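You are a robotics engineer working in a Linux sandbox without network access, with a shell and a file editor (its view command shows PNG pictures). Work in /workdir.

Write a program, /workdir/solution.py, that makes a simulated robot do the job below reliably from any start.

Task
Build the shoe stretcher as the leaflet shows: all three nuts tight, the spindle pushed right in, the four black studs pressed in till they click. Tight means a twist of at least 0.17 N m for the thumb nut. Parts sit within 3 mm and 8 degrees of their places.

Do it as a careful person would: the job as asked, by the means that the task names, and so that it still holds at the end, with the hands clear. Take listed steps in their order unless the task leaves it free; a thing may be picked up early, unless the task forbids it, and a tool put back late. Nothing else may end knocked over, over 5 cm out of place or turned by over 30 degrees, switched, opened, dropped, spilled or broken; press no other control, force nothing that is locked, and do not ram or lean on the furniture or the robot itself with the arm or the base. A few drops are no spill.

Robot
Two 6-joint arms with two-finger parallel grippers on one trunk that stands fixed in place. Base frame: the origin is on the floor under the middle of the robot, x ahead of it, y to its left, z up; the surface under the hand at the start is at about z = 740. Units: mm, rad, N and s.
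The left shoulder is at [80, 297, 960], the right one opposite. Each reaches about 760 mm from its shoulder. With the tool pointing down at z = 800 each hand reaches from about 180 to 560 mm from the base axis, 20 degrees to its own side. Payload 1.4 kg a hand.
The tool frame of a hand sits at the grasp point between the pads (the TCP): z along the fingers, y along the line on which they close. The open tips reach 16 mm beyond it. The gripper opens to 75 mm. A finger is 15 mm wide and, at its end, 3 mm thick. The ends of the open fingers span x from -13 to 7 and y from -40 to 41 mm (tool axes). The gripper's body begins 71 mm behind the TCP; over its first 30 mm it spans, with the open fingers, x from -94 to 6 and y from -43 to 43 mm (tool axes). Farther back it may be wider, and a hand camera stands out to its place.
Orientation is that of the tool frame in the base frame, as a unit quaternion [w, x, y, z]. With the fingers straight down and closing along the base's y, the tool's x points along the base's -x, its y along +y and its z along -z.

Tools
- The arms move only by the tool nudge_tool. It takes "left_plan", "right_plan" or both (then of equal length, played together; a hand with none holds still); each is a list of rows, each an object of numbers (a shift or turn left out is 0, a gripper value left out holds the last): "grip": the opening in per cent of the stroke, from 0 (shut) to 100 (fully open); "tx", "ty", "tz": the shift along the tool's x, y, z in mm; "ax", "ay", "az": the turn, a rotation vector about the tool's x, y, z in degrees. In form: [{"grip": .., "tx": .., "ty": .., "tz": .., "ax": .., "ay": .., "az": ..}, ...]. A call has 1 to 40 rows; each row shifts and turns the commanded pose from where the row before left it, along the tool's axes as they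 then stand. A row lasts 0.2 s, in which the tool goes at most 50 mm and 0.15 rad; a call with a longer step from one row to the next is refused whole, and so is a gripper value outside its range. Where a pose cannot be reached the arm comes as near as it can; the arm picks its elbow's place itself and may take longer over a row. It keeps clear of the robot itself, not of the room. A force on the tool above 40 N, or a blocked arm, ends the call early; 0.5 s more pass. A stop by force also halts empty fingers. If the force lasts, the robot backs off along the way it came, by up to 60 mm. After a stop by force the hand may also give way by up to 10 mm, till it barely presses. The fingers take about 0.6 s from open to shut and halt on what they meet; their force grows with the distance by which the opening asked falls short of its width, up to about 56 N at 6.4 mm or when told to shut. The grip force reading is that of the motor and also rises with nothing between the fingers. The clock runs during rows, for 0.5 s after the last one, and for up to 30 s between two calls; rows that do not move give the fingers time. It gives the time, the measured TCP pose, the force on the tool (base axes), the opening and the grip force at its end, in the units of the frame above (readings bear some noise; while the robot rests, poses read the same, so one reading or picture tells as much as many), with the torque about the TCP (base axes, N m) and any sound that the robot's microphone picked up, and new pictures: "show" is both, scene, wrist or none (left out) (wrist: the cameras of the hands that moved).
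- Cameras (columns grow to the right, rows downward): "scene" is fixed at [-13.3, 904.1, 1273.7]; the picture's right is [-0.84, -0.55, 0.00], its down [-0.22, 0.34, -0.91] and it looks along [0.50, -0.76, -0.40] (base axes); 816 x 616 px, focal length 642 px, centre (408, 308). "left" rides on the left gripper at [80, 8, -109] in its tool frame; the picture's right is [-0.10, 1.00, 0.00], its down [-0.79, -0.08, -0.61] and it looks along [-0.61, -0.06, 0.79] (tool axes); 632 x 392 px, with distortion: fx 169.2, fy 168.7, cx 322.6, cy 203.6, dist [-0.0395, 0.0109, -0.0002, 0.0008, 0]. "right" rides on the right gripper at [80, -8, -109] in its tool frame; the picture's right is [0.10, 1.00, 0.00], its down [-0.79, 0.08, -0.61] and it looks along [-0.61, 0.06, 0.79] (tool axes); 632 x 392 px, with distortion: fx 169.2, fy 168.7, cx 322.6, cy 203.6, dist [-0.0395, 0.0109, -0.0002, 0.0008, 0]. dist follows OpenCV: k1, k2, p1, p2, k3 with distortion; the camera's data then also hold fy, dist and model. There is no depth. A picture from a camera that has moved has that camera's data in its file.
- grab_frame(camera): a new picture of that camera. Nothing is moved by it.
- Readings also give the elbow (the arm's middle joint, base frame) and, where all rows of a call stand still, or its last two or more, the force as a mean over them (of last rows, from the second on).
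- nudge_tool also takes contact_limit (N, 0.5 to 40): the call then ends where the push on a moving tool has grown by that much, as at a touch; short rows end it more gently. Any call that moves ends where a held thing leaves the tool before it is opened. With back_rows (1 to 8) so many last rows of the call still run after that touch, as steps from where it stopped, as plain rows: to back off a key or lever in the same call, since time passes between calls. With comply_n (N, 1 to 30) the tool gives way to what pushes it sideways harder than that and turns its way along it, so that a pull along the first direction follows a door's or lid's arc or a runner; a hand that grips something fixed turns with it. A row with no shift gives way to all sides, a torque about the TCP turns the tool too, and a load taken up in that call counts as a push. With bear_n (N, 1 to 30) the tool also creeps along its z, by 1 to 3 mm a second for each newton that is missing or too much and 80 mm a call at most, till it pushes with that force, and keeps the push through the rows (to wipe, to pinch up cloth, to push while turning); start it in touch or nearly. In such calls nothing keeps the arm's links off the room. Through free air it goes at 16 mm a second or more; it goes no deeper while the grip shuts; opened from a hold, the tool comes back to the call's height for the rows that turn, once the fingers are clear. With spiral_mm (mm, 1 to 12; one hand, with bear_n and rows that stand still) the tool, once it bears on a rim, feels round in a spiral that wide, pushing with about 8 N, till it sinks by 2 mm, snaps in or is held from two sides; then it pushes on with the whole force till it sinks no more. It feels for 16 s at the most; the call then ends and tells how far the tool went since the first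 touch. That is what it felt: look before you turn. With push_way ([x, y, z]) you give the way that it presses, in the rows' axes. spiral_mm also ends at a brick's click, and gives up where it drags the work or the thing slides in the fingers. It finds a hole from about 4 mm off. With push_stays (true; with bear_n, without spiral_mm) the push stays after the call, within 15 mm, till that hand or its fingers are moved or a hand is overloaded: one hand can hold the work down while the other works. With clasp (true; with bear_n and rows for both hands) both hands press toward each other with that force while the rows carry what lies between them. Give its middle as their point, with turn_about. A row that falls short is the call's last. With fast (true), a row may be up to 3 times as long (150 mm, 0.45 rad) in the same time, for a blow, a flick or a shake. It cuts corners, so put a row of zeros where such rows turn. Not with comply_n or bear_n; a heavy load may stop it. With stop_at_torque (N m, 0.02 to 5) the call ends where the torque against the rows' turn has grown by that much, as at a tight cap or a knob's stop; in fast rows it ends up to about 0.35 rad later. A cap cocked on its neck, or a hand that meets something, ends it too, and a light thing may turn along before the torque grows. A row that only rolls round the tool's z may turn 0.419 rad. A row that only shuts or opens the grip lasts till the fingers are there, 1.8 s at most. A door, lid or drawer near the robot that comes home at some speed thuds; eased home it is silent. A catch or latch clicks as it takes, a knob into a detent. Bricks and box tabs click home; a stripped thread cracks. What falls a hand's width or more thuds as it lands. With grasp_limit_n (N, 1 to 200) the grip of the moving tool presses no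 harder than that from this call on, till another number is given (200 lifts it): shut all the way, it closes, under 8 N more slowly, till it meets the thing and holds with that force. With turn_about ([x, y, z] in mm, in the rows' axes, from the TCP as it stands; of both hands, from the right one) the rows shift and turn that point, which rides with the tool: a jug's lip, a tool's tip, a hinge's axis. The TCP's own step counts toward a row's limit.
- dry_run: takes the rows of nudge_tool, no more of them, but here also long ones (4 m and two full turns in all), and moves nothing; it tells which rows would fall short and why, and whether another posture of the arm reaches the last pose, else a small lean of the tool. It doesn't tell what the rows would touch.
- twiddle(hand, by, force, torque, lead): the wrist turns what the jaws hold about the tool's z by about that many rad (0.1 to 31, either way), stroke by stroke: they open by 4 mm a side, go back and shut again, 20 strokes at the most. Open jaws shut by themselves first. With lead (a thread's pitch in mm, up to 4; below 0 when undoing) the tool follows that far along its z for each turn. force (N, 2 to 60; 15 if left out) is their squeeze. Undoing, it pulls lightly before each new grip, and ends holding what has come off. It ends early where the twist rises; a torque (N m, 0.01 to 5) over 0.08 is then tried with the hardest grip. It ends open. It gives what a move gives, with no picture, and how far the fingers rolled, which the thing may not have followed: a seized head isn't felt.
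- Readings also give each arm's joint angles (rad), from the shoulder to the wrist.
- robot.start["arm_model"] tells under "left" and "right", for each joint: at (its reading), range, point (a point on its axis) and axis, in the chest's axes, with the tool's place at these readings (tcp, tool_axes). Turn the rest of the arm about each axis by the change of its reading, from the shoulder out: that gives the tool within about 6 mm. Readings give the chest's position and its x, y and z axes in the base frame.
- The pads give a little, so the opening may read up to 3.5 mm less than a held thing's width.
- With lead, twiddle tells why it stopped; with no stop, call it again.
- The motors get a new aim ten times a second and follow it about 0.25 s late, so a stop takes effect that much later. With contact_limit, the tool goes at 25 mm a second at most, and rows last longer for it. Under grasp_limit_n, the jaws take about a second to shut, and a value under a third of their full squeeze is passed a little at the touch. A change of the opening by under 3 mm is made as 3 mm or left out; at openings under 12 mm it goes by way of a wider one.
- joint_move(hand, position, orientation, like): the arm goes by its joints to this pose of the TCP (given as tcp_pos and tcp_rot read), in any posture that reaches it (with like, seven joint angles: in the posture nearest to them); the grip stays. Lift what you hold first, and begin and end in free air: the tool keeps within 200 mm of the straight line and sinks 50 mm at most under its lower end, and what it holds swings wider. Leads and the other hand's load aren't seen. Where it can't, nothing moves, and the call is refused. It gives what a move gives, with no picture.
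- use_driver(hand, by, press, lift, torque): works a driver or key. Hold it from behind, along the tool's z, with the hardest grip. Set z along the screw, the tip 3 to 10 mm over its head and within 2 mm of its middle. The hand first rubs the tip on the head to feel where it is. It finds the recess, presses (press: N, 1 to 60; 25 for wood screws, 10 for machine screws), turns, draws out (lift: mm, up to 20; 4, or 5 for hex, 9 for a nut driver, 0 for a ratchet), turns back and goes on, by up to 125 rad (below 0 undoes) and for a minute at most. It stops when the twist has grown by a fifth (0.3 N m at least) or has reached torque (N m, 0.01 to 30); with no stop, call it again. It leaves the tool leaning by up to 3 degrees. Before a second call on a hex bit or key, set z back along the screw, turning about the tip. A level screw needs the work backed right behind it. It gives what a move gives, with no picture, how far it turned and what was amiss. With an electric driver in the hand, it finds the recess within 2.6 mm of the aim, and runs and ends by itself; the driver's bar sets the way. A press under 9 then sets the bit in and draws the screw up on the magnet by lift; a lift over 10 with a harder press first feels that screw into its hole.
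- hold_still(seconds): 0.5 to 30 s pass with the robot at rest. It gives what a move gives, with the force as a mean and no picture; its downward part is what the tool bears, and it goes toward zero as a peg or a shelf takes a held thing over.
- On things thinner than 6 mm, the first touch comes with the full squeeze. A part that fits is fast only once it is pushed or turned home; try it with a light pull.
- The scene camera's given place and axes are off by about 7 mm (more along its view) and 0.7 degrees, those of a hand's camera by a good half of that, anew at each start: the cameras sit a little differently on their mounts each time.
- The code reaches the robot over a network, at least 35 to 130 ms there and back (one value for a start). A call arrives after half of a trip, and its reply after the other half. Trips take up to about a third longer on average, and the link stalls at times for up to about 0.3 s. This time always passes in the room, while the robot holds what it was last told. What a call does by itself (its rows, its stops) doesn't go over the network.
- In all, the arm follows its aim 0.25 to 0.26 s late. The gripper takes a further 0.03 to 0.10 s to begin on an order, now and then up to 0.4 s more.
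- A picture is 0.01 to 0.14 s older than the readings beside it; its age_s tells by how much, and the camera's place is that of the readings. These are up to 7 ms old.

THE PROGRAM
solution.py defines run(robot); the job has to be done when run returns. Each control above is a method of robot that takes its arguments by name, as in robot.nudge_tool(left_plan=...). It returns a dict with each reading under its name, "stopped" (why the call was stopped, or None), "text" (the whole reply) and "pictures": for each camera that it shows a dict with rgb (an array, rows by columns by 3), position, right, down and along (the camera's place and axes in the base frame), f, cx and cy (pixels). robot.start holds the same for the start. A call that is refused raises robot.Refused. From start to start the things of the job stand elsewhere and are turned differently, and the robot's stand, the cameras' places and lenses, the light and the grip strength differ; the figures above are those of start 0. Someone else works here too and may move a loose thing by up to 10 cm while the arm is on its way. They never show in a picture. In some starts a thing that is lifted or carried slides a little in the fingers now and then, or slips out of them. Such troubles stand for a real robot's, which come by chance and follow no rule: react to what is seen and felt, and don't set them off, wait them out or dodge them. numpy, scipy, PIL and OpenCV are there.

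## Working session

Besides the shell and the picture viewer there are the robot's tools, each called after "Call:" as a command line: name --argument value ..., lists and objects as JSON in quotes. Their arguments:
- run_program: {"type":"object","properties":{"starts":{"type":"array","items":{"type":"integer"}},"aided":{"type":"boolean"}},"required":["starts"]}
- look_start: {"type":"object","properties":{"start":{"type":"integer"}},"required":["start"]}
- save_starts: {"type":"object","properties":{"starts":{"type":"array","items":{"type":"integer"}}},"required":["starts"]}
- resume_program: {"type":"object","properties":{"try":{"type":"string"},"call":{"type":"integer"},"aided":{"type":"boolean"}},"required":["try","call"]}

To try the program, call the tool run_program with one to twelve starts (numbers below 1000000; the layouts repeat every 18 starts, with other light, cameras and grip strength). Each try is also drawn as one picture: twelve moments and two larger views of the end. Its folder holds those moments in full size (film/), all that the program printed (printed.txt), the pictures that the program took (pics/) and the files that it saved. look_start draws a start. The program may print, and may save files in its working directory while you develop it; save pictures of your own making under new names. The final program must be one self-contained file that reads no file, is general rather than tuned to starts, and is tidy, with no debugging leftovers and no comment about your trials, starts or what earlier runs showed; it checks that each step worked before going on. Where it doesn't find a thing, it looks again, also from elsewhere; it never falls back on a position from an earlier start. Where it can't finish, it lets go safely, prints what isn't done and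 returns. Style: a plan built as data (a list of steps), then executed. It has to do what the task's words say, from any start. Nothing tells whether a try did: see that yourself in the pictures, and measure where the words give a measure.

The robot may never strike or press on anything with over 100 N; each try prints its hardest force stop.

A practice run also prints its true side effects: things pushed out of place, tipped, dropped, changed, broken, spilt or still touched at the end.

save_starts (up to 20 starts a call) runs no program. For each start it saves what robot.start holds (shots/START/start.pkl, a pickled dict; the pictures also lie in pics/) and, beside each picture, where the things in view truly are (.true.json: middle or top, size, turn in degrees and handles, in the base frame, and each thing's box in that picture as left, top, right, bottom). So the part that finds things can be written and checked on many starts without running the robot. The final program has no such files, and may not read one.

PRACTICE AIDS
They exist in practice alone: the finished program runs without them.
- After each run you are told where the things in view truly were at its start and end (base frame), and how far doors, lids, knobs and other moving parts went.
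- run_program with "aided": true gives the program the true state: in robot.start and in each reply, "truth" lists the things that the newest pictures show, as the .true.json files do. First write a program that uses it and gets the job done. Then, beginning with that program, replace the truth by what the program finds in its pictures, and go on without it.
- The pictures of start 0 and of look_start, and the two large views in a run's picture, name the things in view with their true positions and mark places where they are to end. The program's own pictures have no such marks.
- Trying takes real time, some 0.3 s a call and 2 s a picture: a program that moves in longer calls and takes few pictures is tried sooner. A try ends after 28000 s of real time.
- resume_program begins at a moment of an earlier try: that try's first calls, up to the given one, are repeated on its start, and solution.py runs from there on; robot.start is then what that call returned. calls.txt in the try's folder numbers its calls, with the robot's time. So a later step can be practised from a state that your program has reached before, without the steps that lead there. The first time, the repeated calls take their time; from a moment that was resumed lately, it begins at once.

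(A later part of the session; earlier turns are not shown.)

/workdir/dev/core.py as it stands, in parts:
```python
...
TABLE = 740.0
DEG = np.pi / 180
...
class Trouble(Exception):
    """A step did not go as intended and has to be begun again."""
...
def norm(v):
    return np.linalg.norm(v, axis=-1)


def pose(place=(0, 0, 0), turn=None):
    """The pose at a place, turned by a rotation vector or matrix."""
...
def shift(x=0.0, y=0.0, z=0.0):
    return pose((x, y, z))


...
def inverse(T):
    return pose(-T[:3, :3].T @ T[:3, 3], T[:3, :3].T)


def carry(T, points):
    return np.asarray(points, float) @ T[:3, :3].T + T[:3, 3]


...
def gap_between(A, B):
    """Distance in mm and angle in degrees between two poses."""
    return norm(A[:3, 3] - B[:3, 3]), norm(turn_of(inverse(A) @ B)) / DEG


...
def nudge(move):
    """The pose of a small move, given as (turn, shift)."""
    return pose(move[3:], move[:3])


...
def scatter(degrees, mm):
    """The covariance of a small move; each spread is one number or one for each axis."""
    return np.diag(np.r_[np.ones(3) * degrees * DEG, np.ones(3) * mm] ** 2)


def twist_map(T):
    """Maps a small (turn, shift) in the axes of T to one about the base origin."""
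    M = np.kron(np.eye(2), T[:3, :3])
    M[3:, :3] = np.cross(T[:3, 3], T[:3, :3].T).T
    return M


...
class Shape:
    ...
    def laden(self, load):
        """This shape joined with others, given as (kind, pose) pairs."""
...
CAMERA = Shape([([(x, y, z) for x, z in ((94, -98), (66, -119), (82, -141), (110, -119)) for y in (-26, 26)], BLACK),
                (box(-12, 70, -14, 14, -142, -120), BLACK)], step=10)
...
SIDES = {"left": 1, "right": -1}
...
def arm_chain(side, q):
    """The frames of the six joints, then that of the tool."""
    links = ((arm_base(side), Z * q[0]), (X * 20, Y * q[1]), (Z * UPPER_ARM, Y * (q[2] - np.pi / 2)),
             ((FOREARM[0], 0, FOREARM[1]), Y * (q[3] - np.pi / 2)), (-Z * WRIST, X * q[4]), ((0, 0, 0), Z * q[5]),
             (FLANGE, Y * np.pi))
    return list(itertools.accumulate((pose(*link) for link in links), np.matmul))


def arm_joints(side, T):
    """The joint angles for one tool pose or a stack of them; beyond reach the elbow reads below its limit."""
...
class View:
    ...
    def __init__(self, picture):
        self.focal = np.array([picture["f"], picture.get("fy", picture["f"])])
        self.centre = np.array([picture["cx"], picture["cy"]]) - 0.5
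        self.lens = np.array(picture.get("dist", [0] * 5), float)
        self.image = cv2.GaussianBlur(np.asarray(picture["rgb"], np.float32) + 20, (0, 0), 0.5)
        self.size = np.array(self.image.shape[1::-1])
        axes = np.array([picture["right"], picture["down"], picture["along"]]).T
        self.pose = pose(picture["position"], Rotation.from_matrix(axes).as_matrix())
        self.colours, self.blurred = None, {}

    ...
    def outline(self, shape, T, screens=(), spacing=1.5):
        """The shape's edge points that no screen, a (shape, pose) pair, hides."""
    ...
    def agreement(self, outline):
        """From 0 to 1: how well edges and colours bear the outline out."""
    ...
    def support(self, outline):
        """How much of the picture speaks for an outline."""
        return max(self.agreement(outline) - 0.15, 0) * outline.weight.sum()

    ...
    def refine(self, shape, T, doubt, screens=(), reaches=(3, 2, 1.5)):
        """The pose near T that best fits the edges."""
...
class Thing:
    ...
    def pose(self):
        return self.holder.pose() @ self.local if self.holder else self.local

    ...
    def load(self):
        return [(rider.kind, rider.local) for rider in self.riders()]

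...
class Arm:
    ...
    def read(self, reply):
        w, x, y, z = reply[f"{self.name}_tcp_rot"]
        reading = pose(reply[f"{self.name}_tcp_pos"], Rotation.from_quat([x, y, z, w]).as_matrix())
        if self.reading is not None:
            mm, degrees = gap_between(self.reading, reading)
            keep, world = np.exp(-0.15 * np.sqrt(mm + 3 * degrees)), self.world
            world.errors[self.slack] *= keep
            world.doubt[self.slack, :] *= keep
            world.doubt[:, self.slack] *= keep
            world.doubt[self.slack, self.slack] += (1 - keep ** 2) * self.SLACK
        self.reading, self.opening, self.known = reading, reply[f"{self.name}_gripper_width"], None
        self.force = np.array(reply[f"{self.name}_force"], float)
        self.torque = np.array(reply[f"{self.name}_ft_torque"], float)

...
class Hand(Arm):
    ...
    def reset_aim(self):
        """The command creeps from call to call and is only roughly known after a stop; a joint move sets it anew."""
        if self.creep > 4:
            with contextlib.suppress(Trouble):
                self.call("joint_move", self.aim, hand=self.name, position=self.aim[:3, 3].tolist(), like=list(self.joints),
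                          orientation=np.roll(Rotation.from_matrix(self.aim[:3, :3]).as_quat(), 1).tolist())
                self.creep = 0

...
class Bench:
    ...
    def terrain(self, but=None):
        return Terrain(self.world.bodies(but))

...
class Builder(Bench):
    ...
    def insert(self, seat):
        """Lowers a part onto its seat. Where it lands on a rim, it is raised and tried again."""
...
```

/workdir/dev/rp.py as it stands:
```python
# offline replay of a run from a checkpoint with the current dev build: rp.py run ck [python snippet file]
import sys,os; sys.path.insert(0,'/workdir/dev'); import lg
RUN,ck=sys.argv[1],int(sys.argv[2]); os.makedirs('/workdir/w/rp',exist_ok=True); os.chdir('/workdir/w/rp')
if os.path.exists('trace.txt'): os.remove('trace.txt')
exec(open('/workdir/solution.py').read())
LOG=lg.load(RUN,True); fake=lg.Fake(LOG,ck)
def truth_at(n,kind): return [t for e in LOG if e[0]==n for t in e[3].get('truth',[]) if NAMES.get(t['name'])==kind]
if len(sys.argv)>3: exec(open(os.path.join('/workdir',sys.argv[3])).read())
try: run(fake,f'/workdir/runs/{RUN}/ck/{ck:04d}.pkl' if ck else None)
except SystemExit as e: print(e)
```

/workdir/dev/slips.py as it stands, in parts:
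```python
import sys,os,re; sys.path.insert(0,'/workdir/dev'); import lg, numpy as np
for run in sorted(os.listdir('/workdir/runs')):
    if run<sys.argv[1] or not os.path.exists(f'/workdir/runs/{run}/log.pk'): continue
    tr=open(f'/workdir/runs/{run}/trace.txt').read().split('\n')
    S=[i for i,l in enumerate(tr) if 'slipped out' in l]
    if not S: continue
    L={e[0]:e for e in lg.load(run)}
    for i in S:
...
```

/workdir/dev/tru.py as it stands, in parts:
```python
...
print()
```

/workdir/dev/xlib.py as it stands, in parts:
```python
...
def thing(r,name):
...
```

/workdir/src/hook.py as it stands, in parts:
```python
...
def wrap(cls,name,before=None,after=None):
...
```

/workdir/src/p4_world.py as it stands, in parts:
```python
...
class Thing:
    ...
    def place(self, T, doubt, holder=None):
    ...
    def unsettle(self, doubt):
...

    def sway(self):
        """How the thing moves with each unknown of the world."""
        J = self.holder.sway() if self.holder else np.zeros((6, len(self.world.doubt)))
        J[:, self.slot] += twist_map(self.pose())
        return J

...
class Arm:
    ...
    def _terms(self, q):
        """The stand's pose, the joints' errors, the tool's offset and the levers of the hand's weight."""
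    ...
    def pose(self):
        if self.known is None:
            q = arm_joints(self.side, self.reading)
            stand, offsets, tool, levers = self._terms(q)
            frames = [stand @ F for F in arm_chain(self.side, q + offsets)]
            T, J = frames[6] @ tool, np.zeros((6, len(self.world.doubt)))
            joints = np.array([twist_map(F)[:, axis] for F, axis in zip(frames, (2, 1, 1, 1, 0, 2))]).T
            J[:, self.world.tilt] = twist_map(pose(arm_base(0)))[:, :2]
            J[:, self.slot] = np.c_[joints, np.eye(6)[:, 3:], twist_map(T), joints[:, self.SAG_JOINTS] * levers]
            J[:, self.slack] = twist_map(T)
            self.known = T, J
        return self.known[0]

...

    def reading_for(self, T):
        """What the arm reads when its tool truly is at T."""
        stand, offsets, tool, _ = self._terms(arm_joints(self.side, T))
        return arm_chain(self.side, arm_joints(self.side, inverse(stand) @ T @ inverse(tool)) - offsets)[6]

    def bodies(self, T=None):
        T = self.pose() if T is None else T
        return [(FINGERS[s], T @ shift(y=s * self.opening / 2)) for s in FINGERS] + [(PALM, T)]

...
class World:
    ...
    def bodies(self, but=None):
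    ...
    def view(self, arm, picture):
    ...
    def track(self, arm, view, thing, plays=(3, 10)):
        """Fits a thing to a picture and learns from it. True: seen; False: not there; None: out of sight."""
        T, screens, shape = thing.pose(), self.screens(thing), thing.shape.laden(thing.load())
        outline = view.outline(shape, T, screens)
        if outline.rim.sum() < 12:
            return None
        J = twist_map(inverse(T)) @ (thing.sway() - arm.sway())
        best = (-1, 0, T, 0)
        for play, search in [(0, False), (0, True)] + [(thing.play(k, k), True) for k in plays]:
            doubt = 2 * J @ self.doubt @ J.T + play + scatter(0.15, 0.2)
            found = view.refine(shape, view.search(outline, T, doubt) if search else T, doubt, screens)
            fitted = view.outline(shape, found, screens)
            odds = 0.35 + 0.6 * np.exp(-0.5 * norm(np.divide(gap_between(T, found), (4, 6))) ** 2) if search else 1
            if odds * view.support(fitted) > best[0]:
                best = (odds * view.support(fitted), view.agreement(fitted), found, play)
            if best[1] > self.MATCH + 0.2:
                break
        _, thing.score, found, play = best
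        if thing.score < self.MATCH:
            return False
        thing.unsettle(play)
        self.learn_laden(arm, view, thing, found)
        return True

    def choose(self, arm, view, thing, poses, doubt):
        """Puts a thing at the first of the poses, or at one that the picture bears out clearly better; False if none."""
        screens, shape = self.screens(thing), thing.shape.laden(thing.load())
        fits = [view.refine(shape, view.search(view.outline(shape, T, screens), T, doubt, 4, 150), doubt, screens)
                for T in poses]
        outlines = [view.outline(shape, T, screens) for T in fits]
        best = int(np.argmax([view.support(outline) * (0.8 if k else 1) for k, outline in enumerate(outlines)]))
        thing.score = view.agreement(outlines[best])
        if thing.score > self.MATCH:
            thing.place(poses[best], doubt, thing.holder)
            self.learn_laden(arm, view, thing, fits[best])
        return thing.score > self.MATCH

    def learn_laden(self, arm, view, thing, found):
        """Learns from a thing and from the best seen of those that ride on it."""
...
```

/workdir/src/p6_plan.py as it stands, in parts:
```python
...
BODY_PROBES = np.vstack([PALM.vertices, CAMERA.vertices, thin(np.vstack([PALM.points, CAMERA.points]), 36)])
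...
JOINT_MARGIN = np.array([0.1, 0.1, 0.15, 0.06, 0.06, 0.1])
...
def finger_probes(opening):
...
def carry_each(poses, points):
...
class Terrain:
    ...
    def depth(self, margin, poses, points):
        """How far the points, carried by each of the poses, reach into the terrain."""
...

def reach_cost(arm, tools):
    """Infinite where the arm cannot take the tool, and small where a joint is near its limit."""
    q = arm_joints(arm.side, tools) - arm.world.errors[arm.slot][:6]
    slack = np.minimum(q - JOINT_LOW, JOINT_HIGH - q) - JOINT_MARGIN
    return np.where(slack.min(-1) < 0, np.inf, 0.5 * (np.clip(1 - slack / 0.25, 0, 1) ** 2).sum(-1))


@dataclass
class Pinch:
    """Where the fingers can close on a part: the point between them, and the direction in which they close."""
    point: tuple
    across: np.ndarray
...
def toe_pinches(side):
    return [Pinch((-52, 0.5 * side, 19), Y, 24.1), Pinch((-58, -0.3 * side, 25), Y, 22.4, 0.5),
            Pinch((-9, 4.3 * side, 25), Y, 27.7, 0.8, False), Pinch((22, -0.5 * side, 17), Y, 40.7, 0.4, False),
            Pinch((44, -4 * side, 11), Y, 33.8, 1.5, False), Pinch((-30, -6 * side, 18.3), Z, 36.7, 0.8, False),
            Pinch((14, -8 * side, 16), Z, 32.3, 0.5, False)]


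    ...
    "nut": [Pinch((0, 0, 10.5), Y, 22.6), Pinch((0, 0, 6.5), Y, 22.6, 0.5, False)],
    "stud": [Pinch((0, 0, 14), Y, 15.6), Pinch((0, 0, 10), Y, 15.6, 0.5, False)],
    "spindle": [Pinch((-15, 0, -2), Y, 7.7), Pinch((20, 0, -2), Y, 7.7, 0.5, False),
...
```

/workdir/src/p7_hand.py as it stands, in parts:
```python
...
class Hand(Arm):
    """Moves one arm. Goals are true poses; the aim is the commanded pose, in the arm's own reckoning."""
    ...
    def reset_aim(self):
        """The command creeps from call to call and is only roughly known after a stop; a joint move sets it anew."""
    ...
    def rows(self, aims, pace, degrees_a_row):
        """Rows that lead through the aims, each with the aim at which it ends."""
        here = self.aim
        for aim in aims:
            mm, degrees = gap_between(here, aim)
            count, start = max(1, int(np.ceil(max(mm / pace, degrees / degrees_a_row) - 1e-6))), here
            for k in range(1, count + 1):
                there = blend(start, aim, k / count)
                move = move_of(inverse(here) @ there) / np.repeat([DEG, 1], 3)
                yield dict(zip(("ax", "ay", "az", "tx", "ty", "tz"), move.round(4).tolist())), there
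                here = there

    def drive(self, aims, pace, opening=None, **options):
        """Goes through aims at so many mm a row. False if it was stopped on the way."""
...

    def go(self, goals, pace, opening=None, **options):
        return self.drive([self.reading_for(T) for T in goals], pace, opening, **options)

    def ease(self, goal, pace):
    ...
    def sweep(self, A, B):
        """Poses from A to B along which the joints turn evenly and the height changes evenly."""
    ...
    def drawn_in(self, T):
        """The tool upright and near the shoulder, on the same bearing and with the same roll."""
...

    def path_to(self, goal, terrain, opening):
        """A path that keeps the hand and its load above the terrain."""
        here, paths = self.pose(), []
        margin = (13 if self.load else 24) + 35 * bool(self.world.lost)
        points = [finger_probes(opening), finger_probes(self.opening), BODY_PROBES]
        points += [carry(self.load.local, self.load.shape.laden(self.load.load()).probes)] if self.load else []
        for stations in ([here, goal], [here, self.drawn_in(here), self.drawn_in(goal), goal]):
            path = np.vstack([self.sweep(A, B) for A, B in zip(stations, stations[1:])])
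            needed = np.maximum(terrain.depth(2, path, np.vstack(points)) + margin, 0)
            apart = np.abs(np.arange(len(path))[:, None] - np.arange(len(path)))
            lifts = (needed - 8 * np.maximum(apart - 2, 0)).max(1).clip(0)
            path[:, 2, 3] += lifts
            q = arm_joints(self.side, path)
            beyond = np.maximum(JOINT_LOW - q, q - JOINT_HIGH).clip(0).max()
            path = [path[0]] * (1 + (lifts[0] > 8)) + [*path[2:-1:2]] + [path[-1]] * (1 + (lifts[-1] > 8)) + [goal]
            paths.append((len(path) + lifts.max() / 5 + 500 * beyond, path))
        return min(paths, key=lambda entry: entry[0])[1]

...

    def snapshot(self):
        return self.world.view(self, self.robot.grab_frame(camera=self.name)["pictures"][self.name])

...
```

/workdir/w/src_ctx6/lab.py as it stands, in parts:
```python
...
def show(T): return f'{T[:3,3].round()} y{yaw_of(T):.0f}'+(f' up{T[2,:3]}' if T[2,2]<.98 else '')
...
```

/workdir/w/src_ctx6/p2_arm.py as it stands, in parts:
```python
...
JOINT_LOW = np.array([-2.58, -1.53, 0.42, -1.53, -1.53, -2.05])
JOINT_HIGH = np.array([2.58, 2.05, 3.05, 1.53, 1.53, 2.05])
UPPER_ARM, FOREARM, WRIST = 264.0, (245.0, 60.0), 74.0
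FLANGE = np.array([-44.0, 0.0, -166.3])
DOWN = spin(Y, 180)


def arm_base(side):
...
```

```bash
cd /workdir; grep -n "spiral" runs/008_start2/solution.py | cut -c1-220; tail -25 runs/008_start2/printed.txt | cut -c1-260; cat > w/q.py <<'E'
# joint stiffness from logs: aim rebuilt from rows since the last joint_move
import sys,os; sys.path.insert(0,'/workdir/dev'); import lg, numpy as np
from core import *
np.set_printoptions(precision=2,suppress=True,linewidth=150)
def rd(p,q): w,x,y,z=q; return pose(p,Rotation.from_quat([x,y,z,w]).as_matrix())
for run in ['022_start0','022_start3','022_start4','022_start5','022_start14']:
    aim={}; D=[];Tq=[]; cnt={}
    for e in lg.load(run):
        r=e[3]
        if 't' not in r: continue
        if e[1]=='joint_move': aim[e[2]['hand']]=rd(e[2]['position'],e[2]['orientation']); cnt[e[2]['hand']]=0
        for h in SIDES:
            if h+'_plan' in e[2] and h in aim:
                for row in e[2][h+'_plan']: aim[h]=aim[h]@nudge(np.array([row.get(k,0) for k in('ax','ay','az','tx','ty','tz')])*np.repeat([DEG,1],3))
                cnt[h]+=1
                if r['stopped'] or 'reach' in r['text']: del aim[h]; continue
                T=rd(r[h+'_tcp_pos'],r[h+'_tcp_rot']); q=arm_joints(SIDES[h],T); F=arm_chain(SIDES[h],q)
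                J=np.array([twist_map(shift(*-T[:3,3])@f)[:,a] for f,a in zip(F,(2,1,1,1,0,2))]).T
                if r[h+'_force'][2]>7: Tq.append(J.T@np.r_[r[h+'_ft_torque'],np.array(r[h+'_force'])/1000]); D.append(q-arm_joints(SIDES[h],aim[h]))
    D=np.array(D);Tq=np.array(Tq); K=(D*Tq).sum(0)/(D*D).sum(0)
    print(run,len(D),'K',K,'res',(Tq-K*D).std(0),'rms',np.sqrt((Tq**2).mean(0)))
E
OMP_NUM_THREADS=1 python w/q.py
```

```text
883:            press(R,10,spiral_mm=4); f.unsettle(f.play(1,1)); R.look(f,t); state(R,'spiral',t,f.pose()@SEAT[name])
#13 spiral F[1.4 0.9 8.9] M[-0.06  0.08  0.06] w24.4 aim-read[0. 0. 0.] off(rot,pos) [ 0.49  0.49 11.03 -8.31 55.92 46.1 ]
   look#14 r ['frame', 'right toe'] [True, True] frame:0.77 left toe:0.86 right toe:0.85 bearing:0.85 nut:0.61 nut:0.90 0.19s
#14 press F[ 1.   0.2 10.6] M[-0.06  0.04 -0.02] w24.4 aim-read[0. 0. 0.] off(rot,pos) [ 0.5   0.48 11.25 -8.35 56.07 46.2 ]
   #16 nudge_tool right hand out of reach, approached as far as the arm can: row 5 (row 5: the arm would meet the other arm; short by 10.0 mm and 0.0 rad)
   look#16 r ['frame', 'right toe'] [True, False] frame:0.68 left toe:0.79 right toe:0.05 bearing:0.85 nut:0.63 nut:0.83 0.72s
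#16 released F[-0.5  0.8 -1.2] M[0.03 0.02 0.02] w34.2 aim-read[0. 0. 0.] off(rot,pos) [ 0.5   0.48 11.25 -8.35 56.07 46.2 ]
   #17 nudge_tool right hand out of reach, approached as far as the arm can: row 1 (row 1: the arm would meet the other arm; short by 17.0 mm and 0.0 rad)
   look#17 r ['left toe'] [True] frame:0.69 left toe:0.85 right toe:0.04 bearing:0.86 nut:0.59 nut:0.86 0.30s
#19 at grasp F[0.  0.8 1. ] M[-0.04  0.01  0.  ] w42.3 aim-read[-1.43  0.08 -6.46] off(rot,pos) [ 0.7  -0.36 -0.06 -0.07 -1.38 -6.48]
#20 gripped F[-0.3  0.7  0.3] M[-0.05 -0.06  0.02] w23.5 aim-read[-1.73  0.28 -6.56]
   look#21 r ['left toe'] [True] frame:0.56 left toe:0.88 right toe:0.11 stud:0.98 nut:0.78 nut:0.88 rack:0.96 0.33s
#21 lifted F[-0.6  0.1 -2. ] M[ 0.    0.01 -0.01] w23.5 aim-read[1.81 0.28 1.4 ]
  in hand [-1.48 -0.29 -1.85  2.06 -2.35 -6.23]
   look#22 r ['frame', 'left toe'] [True, True] frame:0.61 left toe:0.88 right toe:0.10 bearing:0.87 nut:0.57 nut:0.85 0.45s
   look#23 r ['frame', 'left toe'] [True, True] frame:0.62 left toe:0.90 right toe:0.12 bearing:0.85 nut:0.56 nut:0.87 0.42s
#23 hover F[ 1.2  0.5 -0.3] M[-0.01 -0.03 -0.03] w23.5 aim-read[-2.78 -0.91 -4.12] off(rot,pos) [-0.16  0.97 -0.05 -3.15 -0.05  3.48]
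   look#24 r ['frame', 'left toe'] [True, True] frame:0.62 left toe:0.90 right toe:0.13 bearing:0.86 nut:0.55 nut:0.90 0.45s
#24 hover F[ 0.5 -0.5 -0.5] M[ 0.04 -0.03  0.  ] w23.5 aim-read[-1.33 -1.89 -4.51] off(rot,pos) [-0.12  0.89  0.04 -3.04 -0.25  3.79]
   #25 nudge_tool right hand out of reach, approached as far as the arm can: row 3 (row 3: the arm would meet the robot's body; short by 0.0 mm and 0.0 rad) | the right tool went since the first touch: [-0.2, -0.3, 0.0]
   look#25 r ['frame', 'left toe'] [True, True] frame:0.65 left toe:0.91 right toe:0.13 bearing:0.87 nut:0.55 nut:0.91 0.46s
#25 spiral F[0.4 0.7 8.2] M[-0.04 -0.02  0.03] w23.5 aim-read[0. 0. 0.] off(rot,pos) [ 0.5   1.33 -0.52 -2.88  0.12 45.68]
   look#26 r ['frame', 'left toe'] [True, True] frame:0.65 left toe:0.92 right toe:0.12 bearing:0.88 nut:0.60 nut:0.89 0.49s
#26 press F[-0.6 -0.6 11.2] M[-0.04 -0.02 -0.02] w23.5 aim-read[0. 0. 0.] off(rot,pos) [ 0.44  1.27 -0.35 -2.83  0.13 45.84]
   look#28 r ['frame', 'left toe'] [True, False] frame:0.70 left toe:0.12 right toe:0.06 bearing:0.87 nut:0.62 nut:0.89 0.33s
#28 released F[ 0.7  0.  -2. ] M[-0.01 -0.04  0.  ] w33.6 aim-read[ 3.51  1.04 17.7 ] off(rot,pos) [ 0.44  1.27 -0.35 -2.83  0.13 45.84]
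022_start0 28 K [136.93  85.94  80.9    7.54  12.17   8.09] res [0.46 0.67 0.75 0.5  0.12 0.09] rms [0.7  4.87 2.37 0.75 0.25 0.12]
022_start3 27 K [44.9  86.93 75.56  7.72 12.78 10.09] res [0.3  0.51 0.62 0.31 0.11 0.07] rms [0.36 3.93 1.86 0.59 0.18 0.11]
022_start4 97 K [31.7  92.57 85.54  5.55 11.71  3.17] res [0.26 0.62 0.49 0.3  0.11 0.05] rms [0.28 3.1  1.85 0.41 0.17 0.05]
022_start5 20 K [88.16 95.62 85.    3.93 11.58  3.18] res [0.36 0.97 0.83 0.51 0.1  0.08] rms [0.44 4.3  2.36 0.58 0.15 0.1 ]
022_start14 26 K [86.23 88.39 75.59  8.21 20.41  8.39] res [0.3  0.49 0.57 0.29 0.14 0.06] rms [0.36 3.94 1.82 0.62 0.21 0.1 ]
```

```bash
cd /workdir; cp -r src w/src_ctx7
cat > w/e.py <<'E'
import sys; sys.path.insert(0,'/workdir/dev'); from ed import sub
sub('p2_arm.py',
('''FLANGE = np.array([-44.0, 0.0, -166.3])
''','''FLANGE = np.array([-44.0, 0.0, -166.3])
JOINT_AXES, STIFFNESS = (2, 1, 1, 1, 0, 2), np.array([85e3, 85e3, 85e3, 10e3, 10e3, 10e3])
'''))
sub('p4_world.py',
('for F, axis in zip(frames, (2, 1, 1, 1, 0, 2))]).T','for F, axis in zip(frames, JOINT_AXES)]).T'),
(('    def reading_for(self, T):','    def bodies(self, T=None):'),'''    def joints_for(self, tools):
        """Roughly what the joints read when the tool truly is at each of these poses."""
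        stand, offsets, tool, _ = self._terms(np.array([0, 0.6, 1.7, 0.85, 0, 0]))
        return arm_joints(self.side, inverse(stand) @ tools @ inverse(tool)) - offsets

    def reading_for(self, T, force=(0, 0, 0)):
        """The command under which the tool truly is at T, while its soft joints let it push with a force."""
        stand, offsets, tool, _ = self._terms(arm_joints(self.side, T))
        q = arm_joints(self.side, inverse(stand) @ T @ inverse(tool)) - offsets
        *frames, end = arm_chain(self.side, q)
        torques = [np.cross(end[:3, 3] - F[:3, 3], force) @ F[:3, axis] for F, axis in zip(frames, JOINT_AXES)]
        return arm_chain(self.side, q + torques / STIFFNESS)[6]

'''),
(('        best = (-1, 0, T, 0)\n','    def choose('),'''        M, best = twist_map(inverse(T) @ arm.pose()), (-1, 0, T, 0)
        for play, search in [(0, False), (0, True)] + [(play, True) for play in plays]:
            doubt = 2 * J @ self.doubt @ J.T + scatter(0.15, 0.2)
            doubt += (thing.play(play, play) + M @ arm.play(play) @ M.T) * bool(play)
            found = view.refine(shape, view.search(outline, T, doubt) if search else T, doubt, screens)
            fitted = view.outline(shape, found, screens)
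            odds = 0.35 + 0.6 * np.exp(-0.5 * norm(np.divide(gap_between(T, found), (4, 6))) ** 2) if search else 1
            if odds * view.support(fitted) > best[0]:
                best = (odds * view.support(fitted), view.agreement(fitted), found, play)
            if best[1] > self.MATCH + 0.2:
                break
        _, thing.score, found, play = best
        if thing.score < self.MATCH:
            return False
        if play:
            thing.unsettle(thing.play(play, play))
            self.doubt[arm.slack, arm.slack] += arm.play(play) * (thing.holder is not arm)
        self.learn_laden(arm, view, thing, found)
        return True

'''),
('''    def sway(self):
        self.pose()
''','''    def play(self, mm):
        """The covariance of the tool's own error when a thing is seen so far off its place."""
        return scatter(0.03 * mm, 0.3 * mm)

    def sway(self):
        self.pose()
'''))
sub('p6_plan.py',
(('def reach_cost(','@dataclass\nclass Pinch'),'''def reach_cost(arm, tools):
    """Infinite where the arm cannot take the tool or meets its own camera, and small where a joint is near its limit."""
    q = arm.joints_for(tools)
    slack = np.minimum(q - JOINT_LOW, JOINT_HIGH - q) - JOINT_MARGIN
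    camera = carry_each(tools, CAMERA.balls[0][0][None])[..., 0, :] - arm_base(arm.side)
    upper = np.stack([np.cos(q[..., 0]) * np.sin(q[..., 1]), np.sin(q[..., 0]) * np.sin(q[..., 1]), np.cos(q[..., 1])], -1)
    room = norm(camera - upper * np.clip((camera * upper).sum(-1, keepdims=True), -60, UPPER_ARM))
    return np.where((slack.min(-1) < 0) | (room < 115), np.inf, 0.5 * (np.clip(1 - slack / 0.25, 0, 1) ** 2).sum(-1))


'''),
('''    return [Pinch((-52, 0.5 * side, 19), Y, 24.1), Pinch((-58, -0.3 * side, 25), Y, 22.4, 0.5),
''','''    return [Pinch((-53, 1.2 * side, 13), Y, 25.4), Pinch((-60, 0.8 * side, 14), Y, 24.6, 0.5),
'''),
('"stud": [Pinch((0, 0, 14), Y, 15.6)','"stud": [Pinch((0, 0, 15.3), Y, 15.6)'))
sub('p7_hand.py',
('''            count, start = max(1, int(np.ceil(max(mm / pace, degrees / degrees_a_row) - 1e-6))), here
''','''            swing = np.abs(arm_joints(self.side, aim) - arm_joints(self.side, here))[:3].max() / (0.02 + pace / 350)
            count, start = max(1, int(np.ceil(max(mm / pace, degrees / degrees_a_row, swing) - 1e-6))), here
'''),
('''    def go(self, goals, pace, opening=None, **options):
        return self.drive([self.reading_for(T) for T in goals], pace, opening, **options)
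''','''    def go(self, goals, pace, opening=None, force=(0, 0, 0), **options):
        return self.drive([self.reading_for(T, force) for T in goals], pace, opening, **options)
'''),
(('    def path_to(','    def snapshot('),'''    def path_to(self, goal, terrain, opening, roundabout):
        """A path that keeps the hand and its load above the terrain, and above low things that it does not show."""
        here, paths = self.pose(), []
        margin, floor = (13, 32) if self.load else (24, 48)
        points = [finger_probes(opening), finger_probes(self.opening), BODY_PROBES]
        points += [carry(self.load.local, self.load.shape.laden(self.load.load()).probes)] if self.load else []
        points = np.vstack(points)
        for stations in ([here, self.drawn_in(here), self.drawn_in(goal), goal], [here, goal])[:2 - roundabout]:
            path = np.vstack([self.sweep(A, B) for A, B in zip(stations, stations[1:])])
            needed = np.maximum(terrain.depth(2, path, points) + margin + 30 * bool(self.world.lost), 0)
            apart = np.abs(np.arange(len(path))[:, None] - np.arange(len(path)))
            low = TABLE + floor - carry_each(path, points)[..., 2].min(1)
            needed = np.maximum(needed, low * (np.minimum(apart[0], apart[-1]) > 2))
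            lifts = (needed - 8 * np.maximum(apart - 2, 0)).max(1).clip(0)
            path[:, 2, 3] += lifts
            q = arm_joints(self.side, path)
            beyond = np.maximum(JOINT_LOW - q, q - JOINT_HIGH).clip(0).max()
            path = [path[0]] * (1 + (lifts[0] > 8)) + [*path[2:-1:2]] + [path[-1]] * (1 + (lifts[-1] > 8)) + [goal]
            paths.append((len(path) + lifts.max() / 5 + 500 * beyond, path))
        return min(paths, key=lambda entry: entry[0])[1]

    def travel(self, goal, terrain, opening=None):
        self.parked = False
        for attempt in range(3):
            self.reset_aim()
            path = self.path_to(goal, terrain, self.opening if opening is None else opening, attempt > 0)
            if self.go(path, 45, opening) or gap_between(self.pose(), goal)[0] < 12:
                return
        raise Trouble(f"the {self.name} hand did not get to its goal")

'''))
E
python w/e.py; cd src; python build.py lab hook; cd ..; export OMP_NUM_THREADS=1 OPENBLAS_NUM_THREADS=1; cat > w/s1.py <<'E'
def af(w,r,arm,view,t,plays=(3,10)):
    if t.kind in('board','link'): 
        print('after',t.kind,r,t.score,show(t.pose()))
        if t.kind=='link': raise SystemExit
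wrap(World,'track',None,af)
import types
_rows=Hand.rows
E
python dev/rp.py 022_start9 218 w/s1.py | cut -c1-250; cat dev/plan1.py | head -40; (python dev/plan1.py 0 1 2 3 4 5 > w/p1a.txt 2>&1 & python dev/plan1.py 6 7 8 9 10 11 > w/p1b.txt 2>&1; wait); cat w/p1a.txt w/p1b.txt | cut -c1-200 | head -30
```

```text
after board True 0.7125995738721095 [595. 319. 740.] y-72
after link True 0.8751382300867185 [601. 248. 758.] y18

from cstat import *
import glob,json,sys
def layout(s):
    out=[]
    fs=glob.glob(f'/workdir/shots/{s}/pics/*.true.json')
    ds=[json.load(open(f)) for f in fs]; ds=[d if isinstance(d,list) else d['things'] for d in ds]
    if s<12: ds.append(alltruth(load(f'018_start{s}')))
    for d in ds:
        for t in d:
            if not any(u['name']==t['name'] and np.linalg.norm(np.subtract(u['centre'],t['centre']))<5 for u in out): out.append(t)
    return out
log=load('018_start0'); st=log[0][2]; del log
def make(s):
    b=Builder(type('R',(),{'start':st})); w=b.world; L=layout(s)
    seed(w,[t for t in L if t['name'] not in('pressure stud','link plate','spindle')])
    for h in ('board','rack'):
        H=w.named(h)[0]
        for k,T in HOLDERS[h]: Thing(w,k,H.pose()@T,scatter(.1,.1),H)
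    lf=[flat(*t['centre'][:2],t['yaw'])@shift(y=-96) for t in L if t['name']=='leaflet']+([pickle.load(open(f'../w/site{s}.pkl','rb'))[1]] if s<12 else [])
    if lf: Thing(w,'leaflet',lf[0]@shift(y=-8),scatter(0,0))
    else: print('noleaf',s)
    b.table=pickle.load(open(f'../w/site{s}.pkl','rb'))[0] if s<12 else room_in((MAP_POINTS[...,0]>170)&(np.abs(MAP_POINTS[...,1]+50)<480))
    return b
class Sim:
    pass
def fake(b):
    out=[]
    def move(hand,goal,opening=None):
        if not hasattr(hand,'at'): hand.at=tool_pose((330,300*hand.side,900))
        hand.pose=lambda:hand.at
        p=hand.path_to(goal,b.terrain(hand.load),opening or hand.opening); q=arm_joints(hand.side,np.array(p))
        bad=np.maximum(JOINT_LOW-q,q-JOINT_HIGH).max()
        if bad>0: out.append(f'!path{bad:.2f}')
        hand.at=goal
        if opening: hand.opening=opening
    def take(find,goals):
        t=find(); r=Routes(b,t,goals()); h,g,o=r.first(); T=t.pose()@g.tool
        move(h,b.above(h,T),o); h.at=shift(z=22)@T; t.place(h.at@inverse(g.square),scatter(1,1),h); h.load=t; h.fits=g.fits; h.opening=g.width-1
        sk=gap_between(g.tool,g.square)[1]
        out.append(f'{t.kind[:5]}:{h.name[0]}{np.degrees(np.arccos(-T[2,2]+1e-12*T[2,2])):.0f}'+(f'~{sk:.0f}' if sk>1 else '')+(f'o{o-g.width:.0f}' if o-g.width<15 else ''))
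Traceback (most recent call last):
  File "/workdir/dev/plan1.py", line 1, in <module>
    from cstat import *
  File "/workdir/dev/cstat.py", line 2, in <module>
    exec(open('core.py').read()); exec(open('../src/lab.py').read())
         ~~~~^^^^^^^^^^^
FileNotFoundError: [Errno 2] No such file or directory: 'core.py'
Traceback (most recent call last):
  File "/workdir/dev/plan1.py", line 1, in <module>
    from cstat import *
  File "/workdir/dev/cstat.py", line 2, in <module>
    exec(open('core.py').read()); exec(open('../src/lab.py').read())
         ~~~~^^^^^^^^^^^
FileNotFoundError: [Errno 2] No such file or directory: 'core.py'
```

```bash
cd /workdir; wc -l src/*.py
```

```text
## ctx7: tap (closed fingertips) for wedge/bearing/link/stud; watcher hand for spindle; starts 1000-1999 in the dev hook = drop tests; dev/plan2.py = planner test for fallen parts
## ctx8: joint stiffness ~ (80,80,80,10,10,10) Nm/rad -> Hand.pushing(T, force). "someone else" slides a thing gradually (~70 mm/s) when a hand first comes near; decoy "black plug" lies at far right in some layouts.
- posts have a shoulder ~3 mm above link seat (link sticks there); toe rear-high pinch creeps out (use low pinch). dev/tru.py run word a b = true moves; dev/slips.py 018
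     6 src/build.py
   100 src/exp.py
   153 src/hook.py
    21 src/lab.py
    88 src/lab2.py
   111 src/p0_head.py
   276 src/p1_shapes.py
    46 src/p2_arm.py
   280 src/p3_see.py
   349 src/p4_world.py
    64 src/p5_site.py
   211 src/p6_plan.py
   146 src/p7_hand.py
   288 src/p8_job.py
   336 src/p9_build.py
    12 src/surv.py
  2487 total
```

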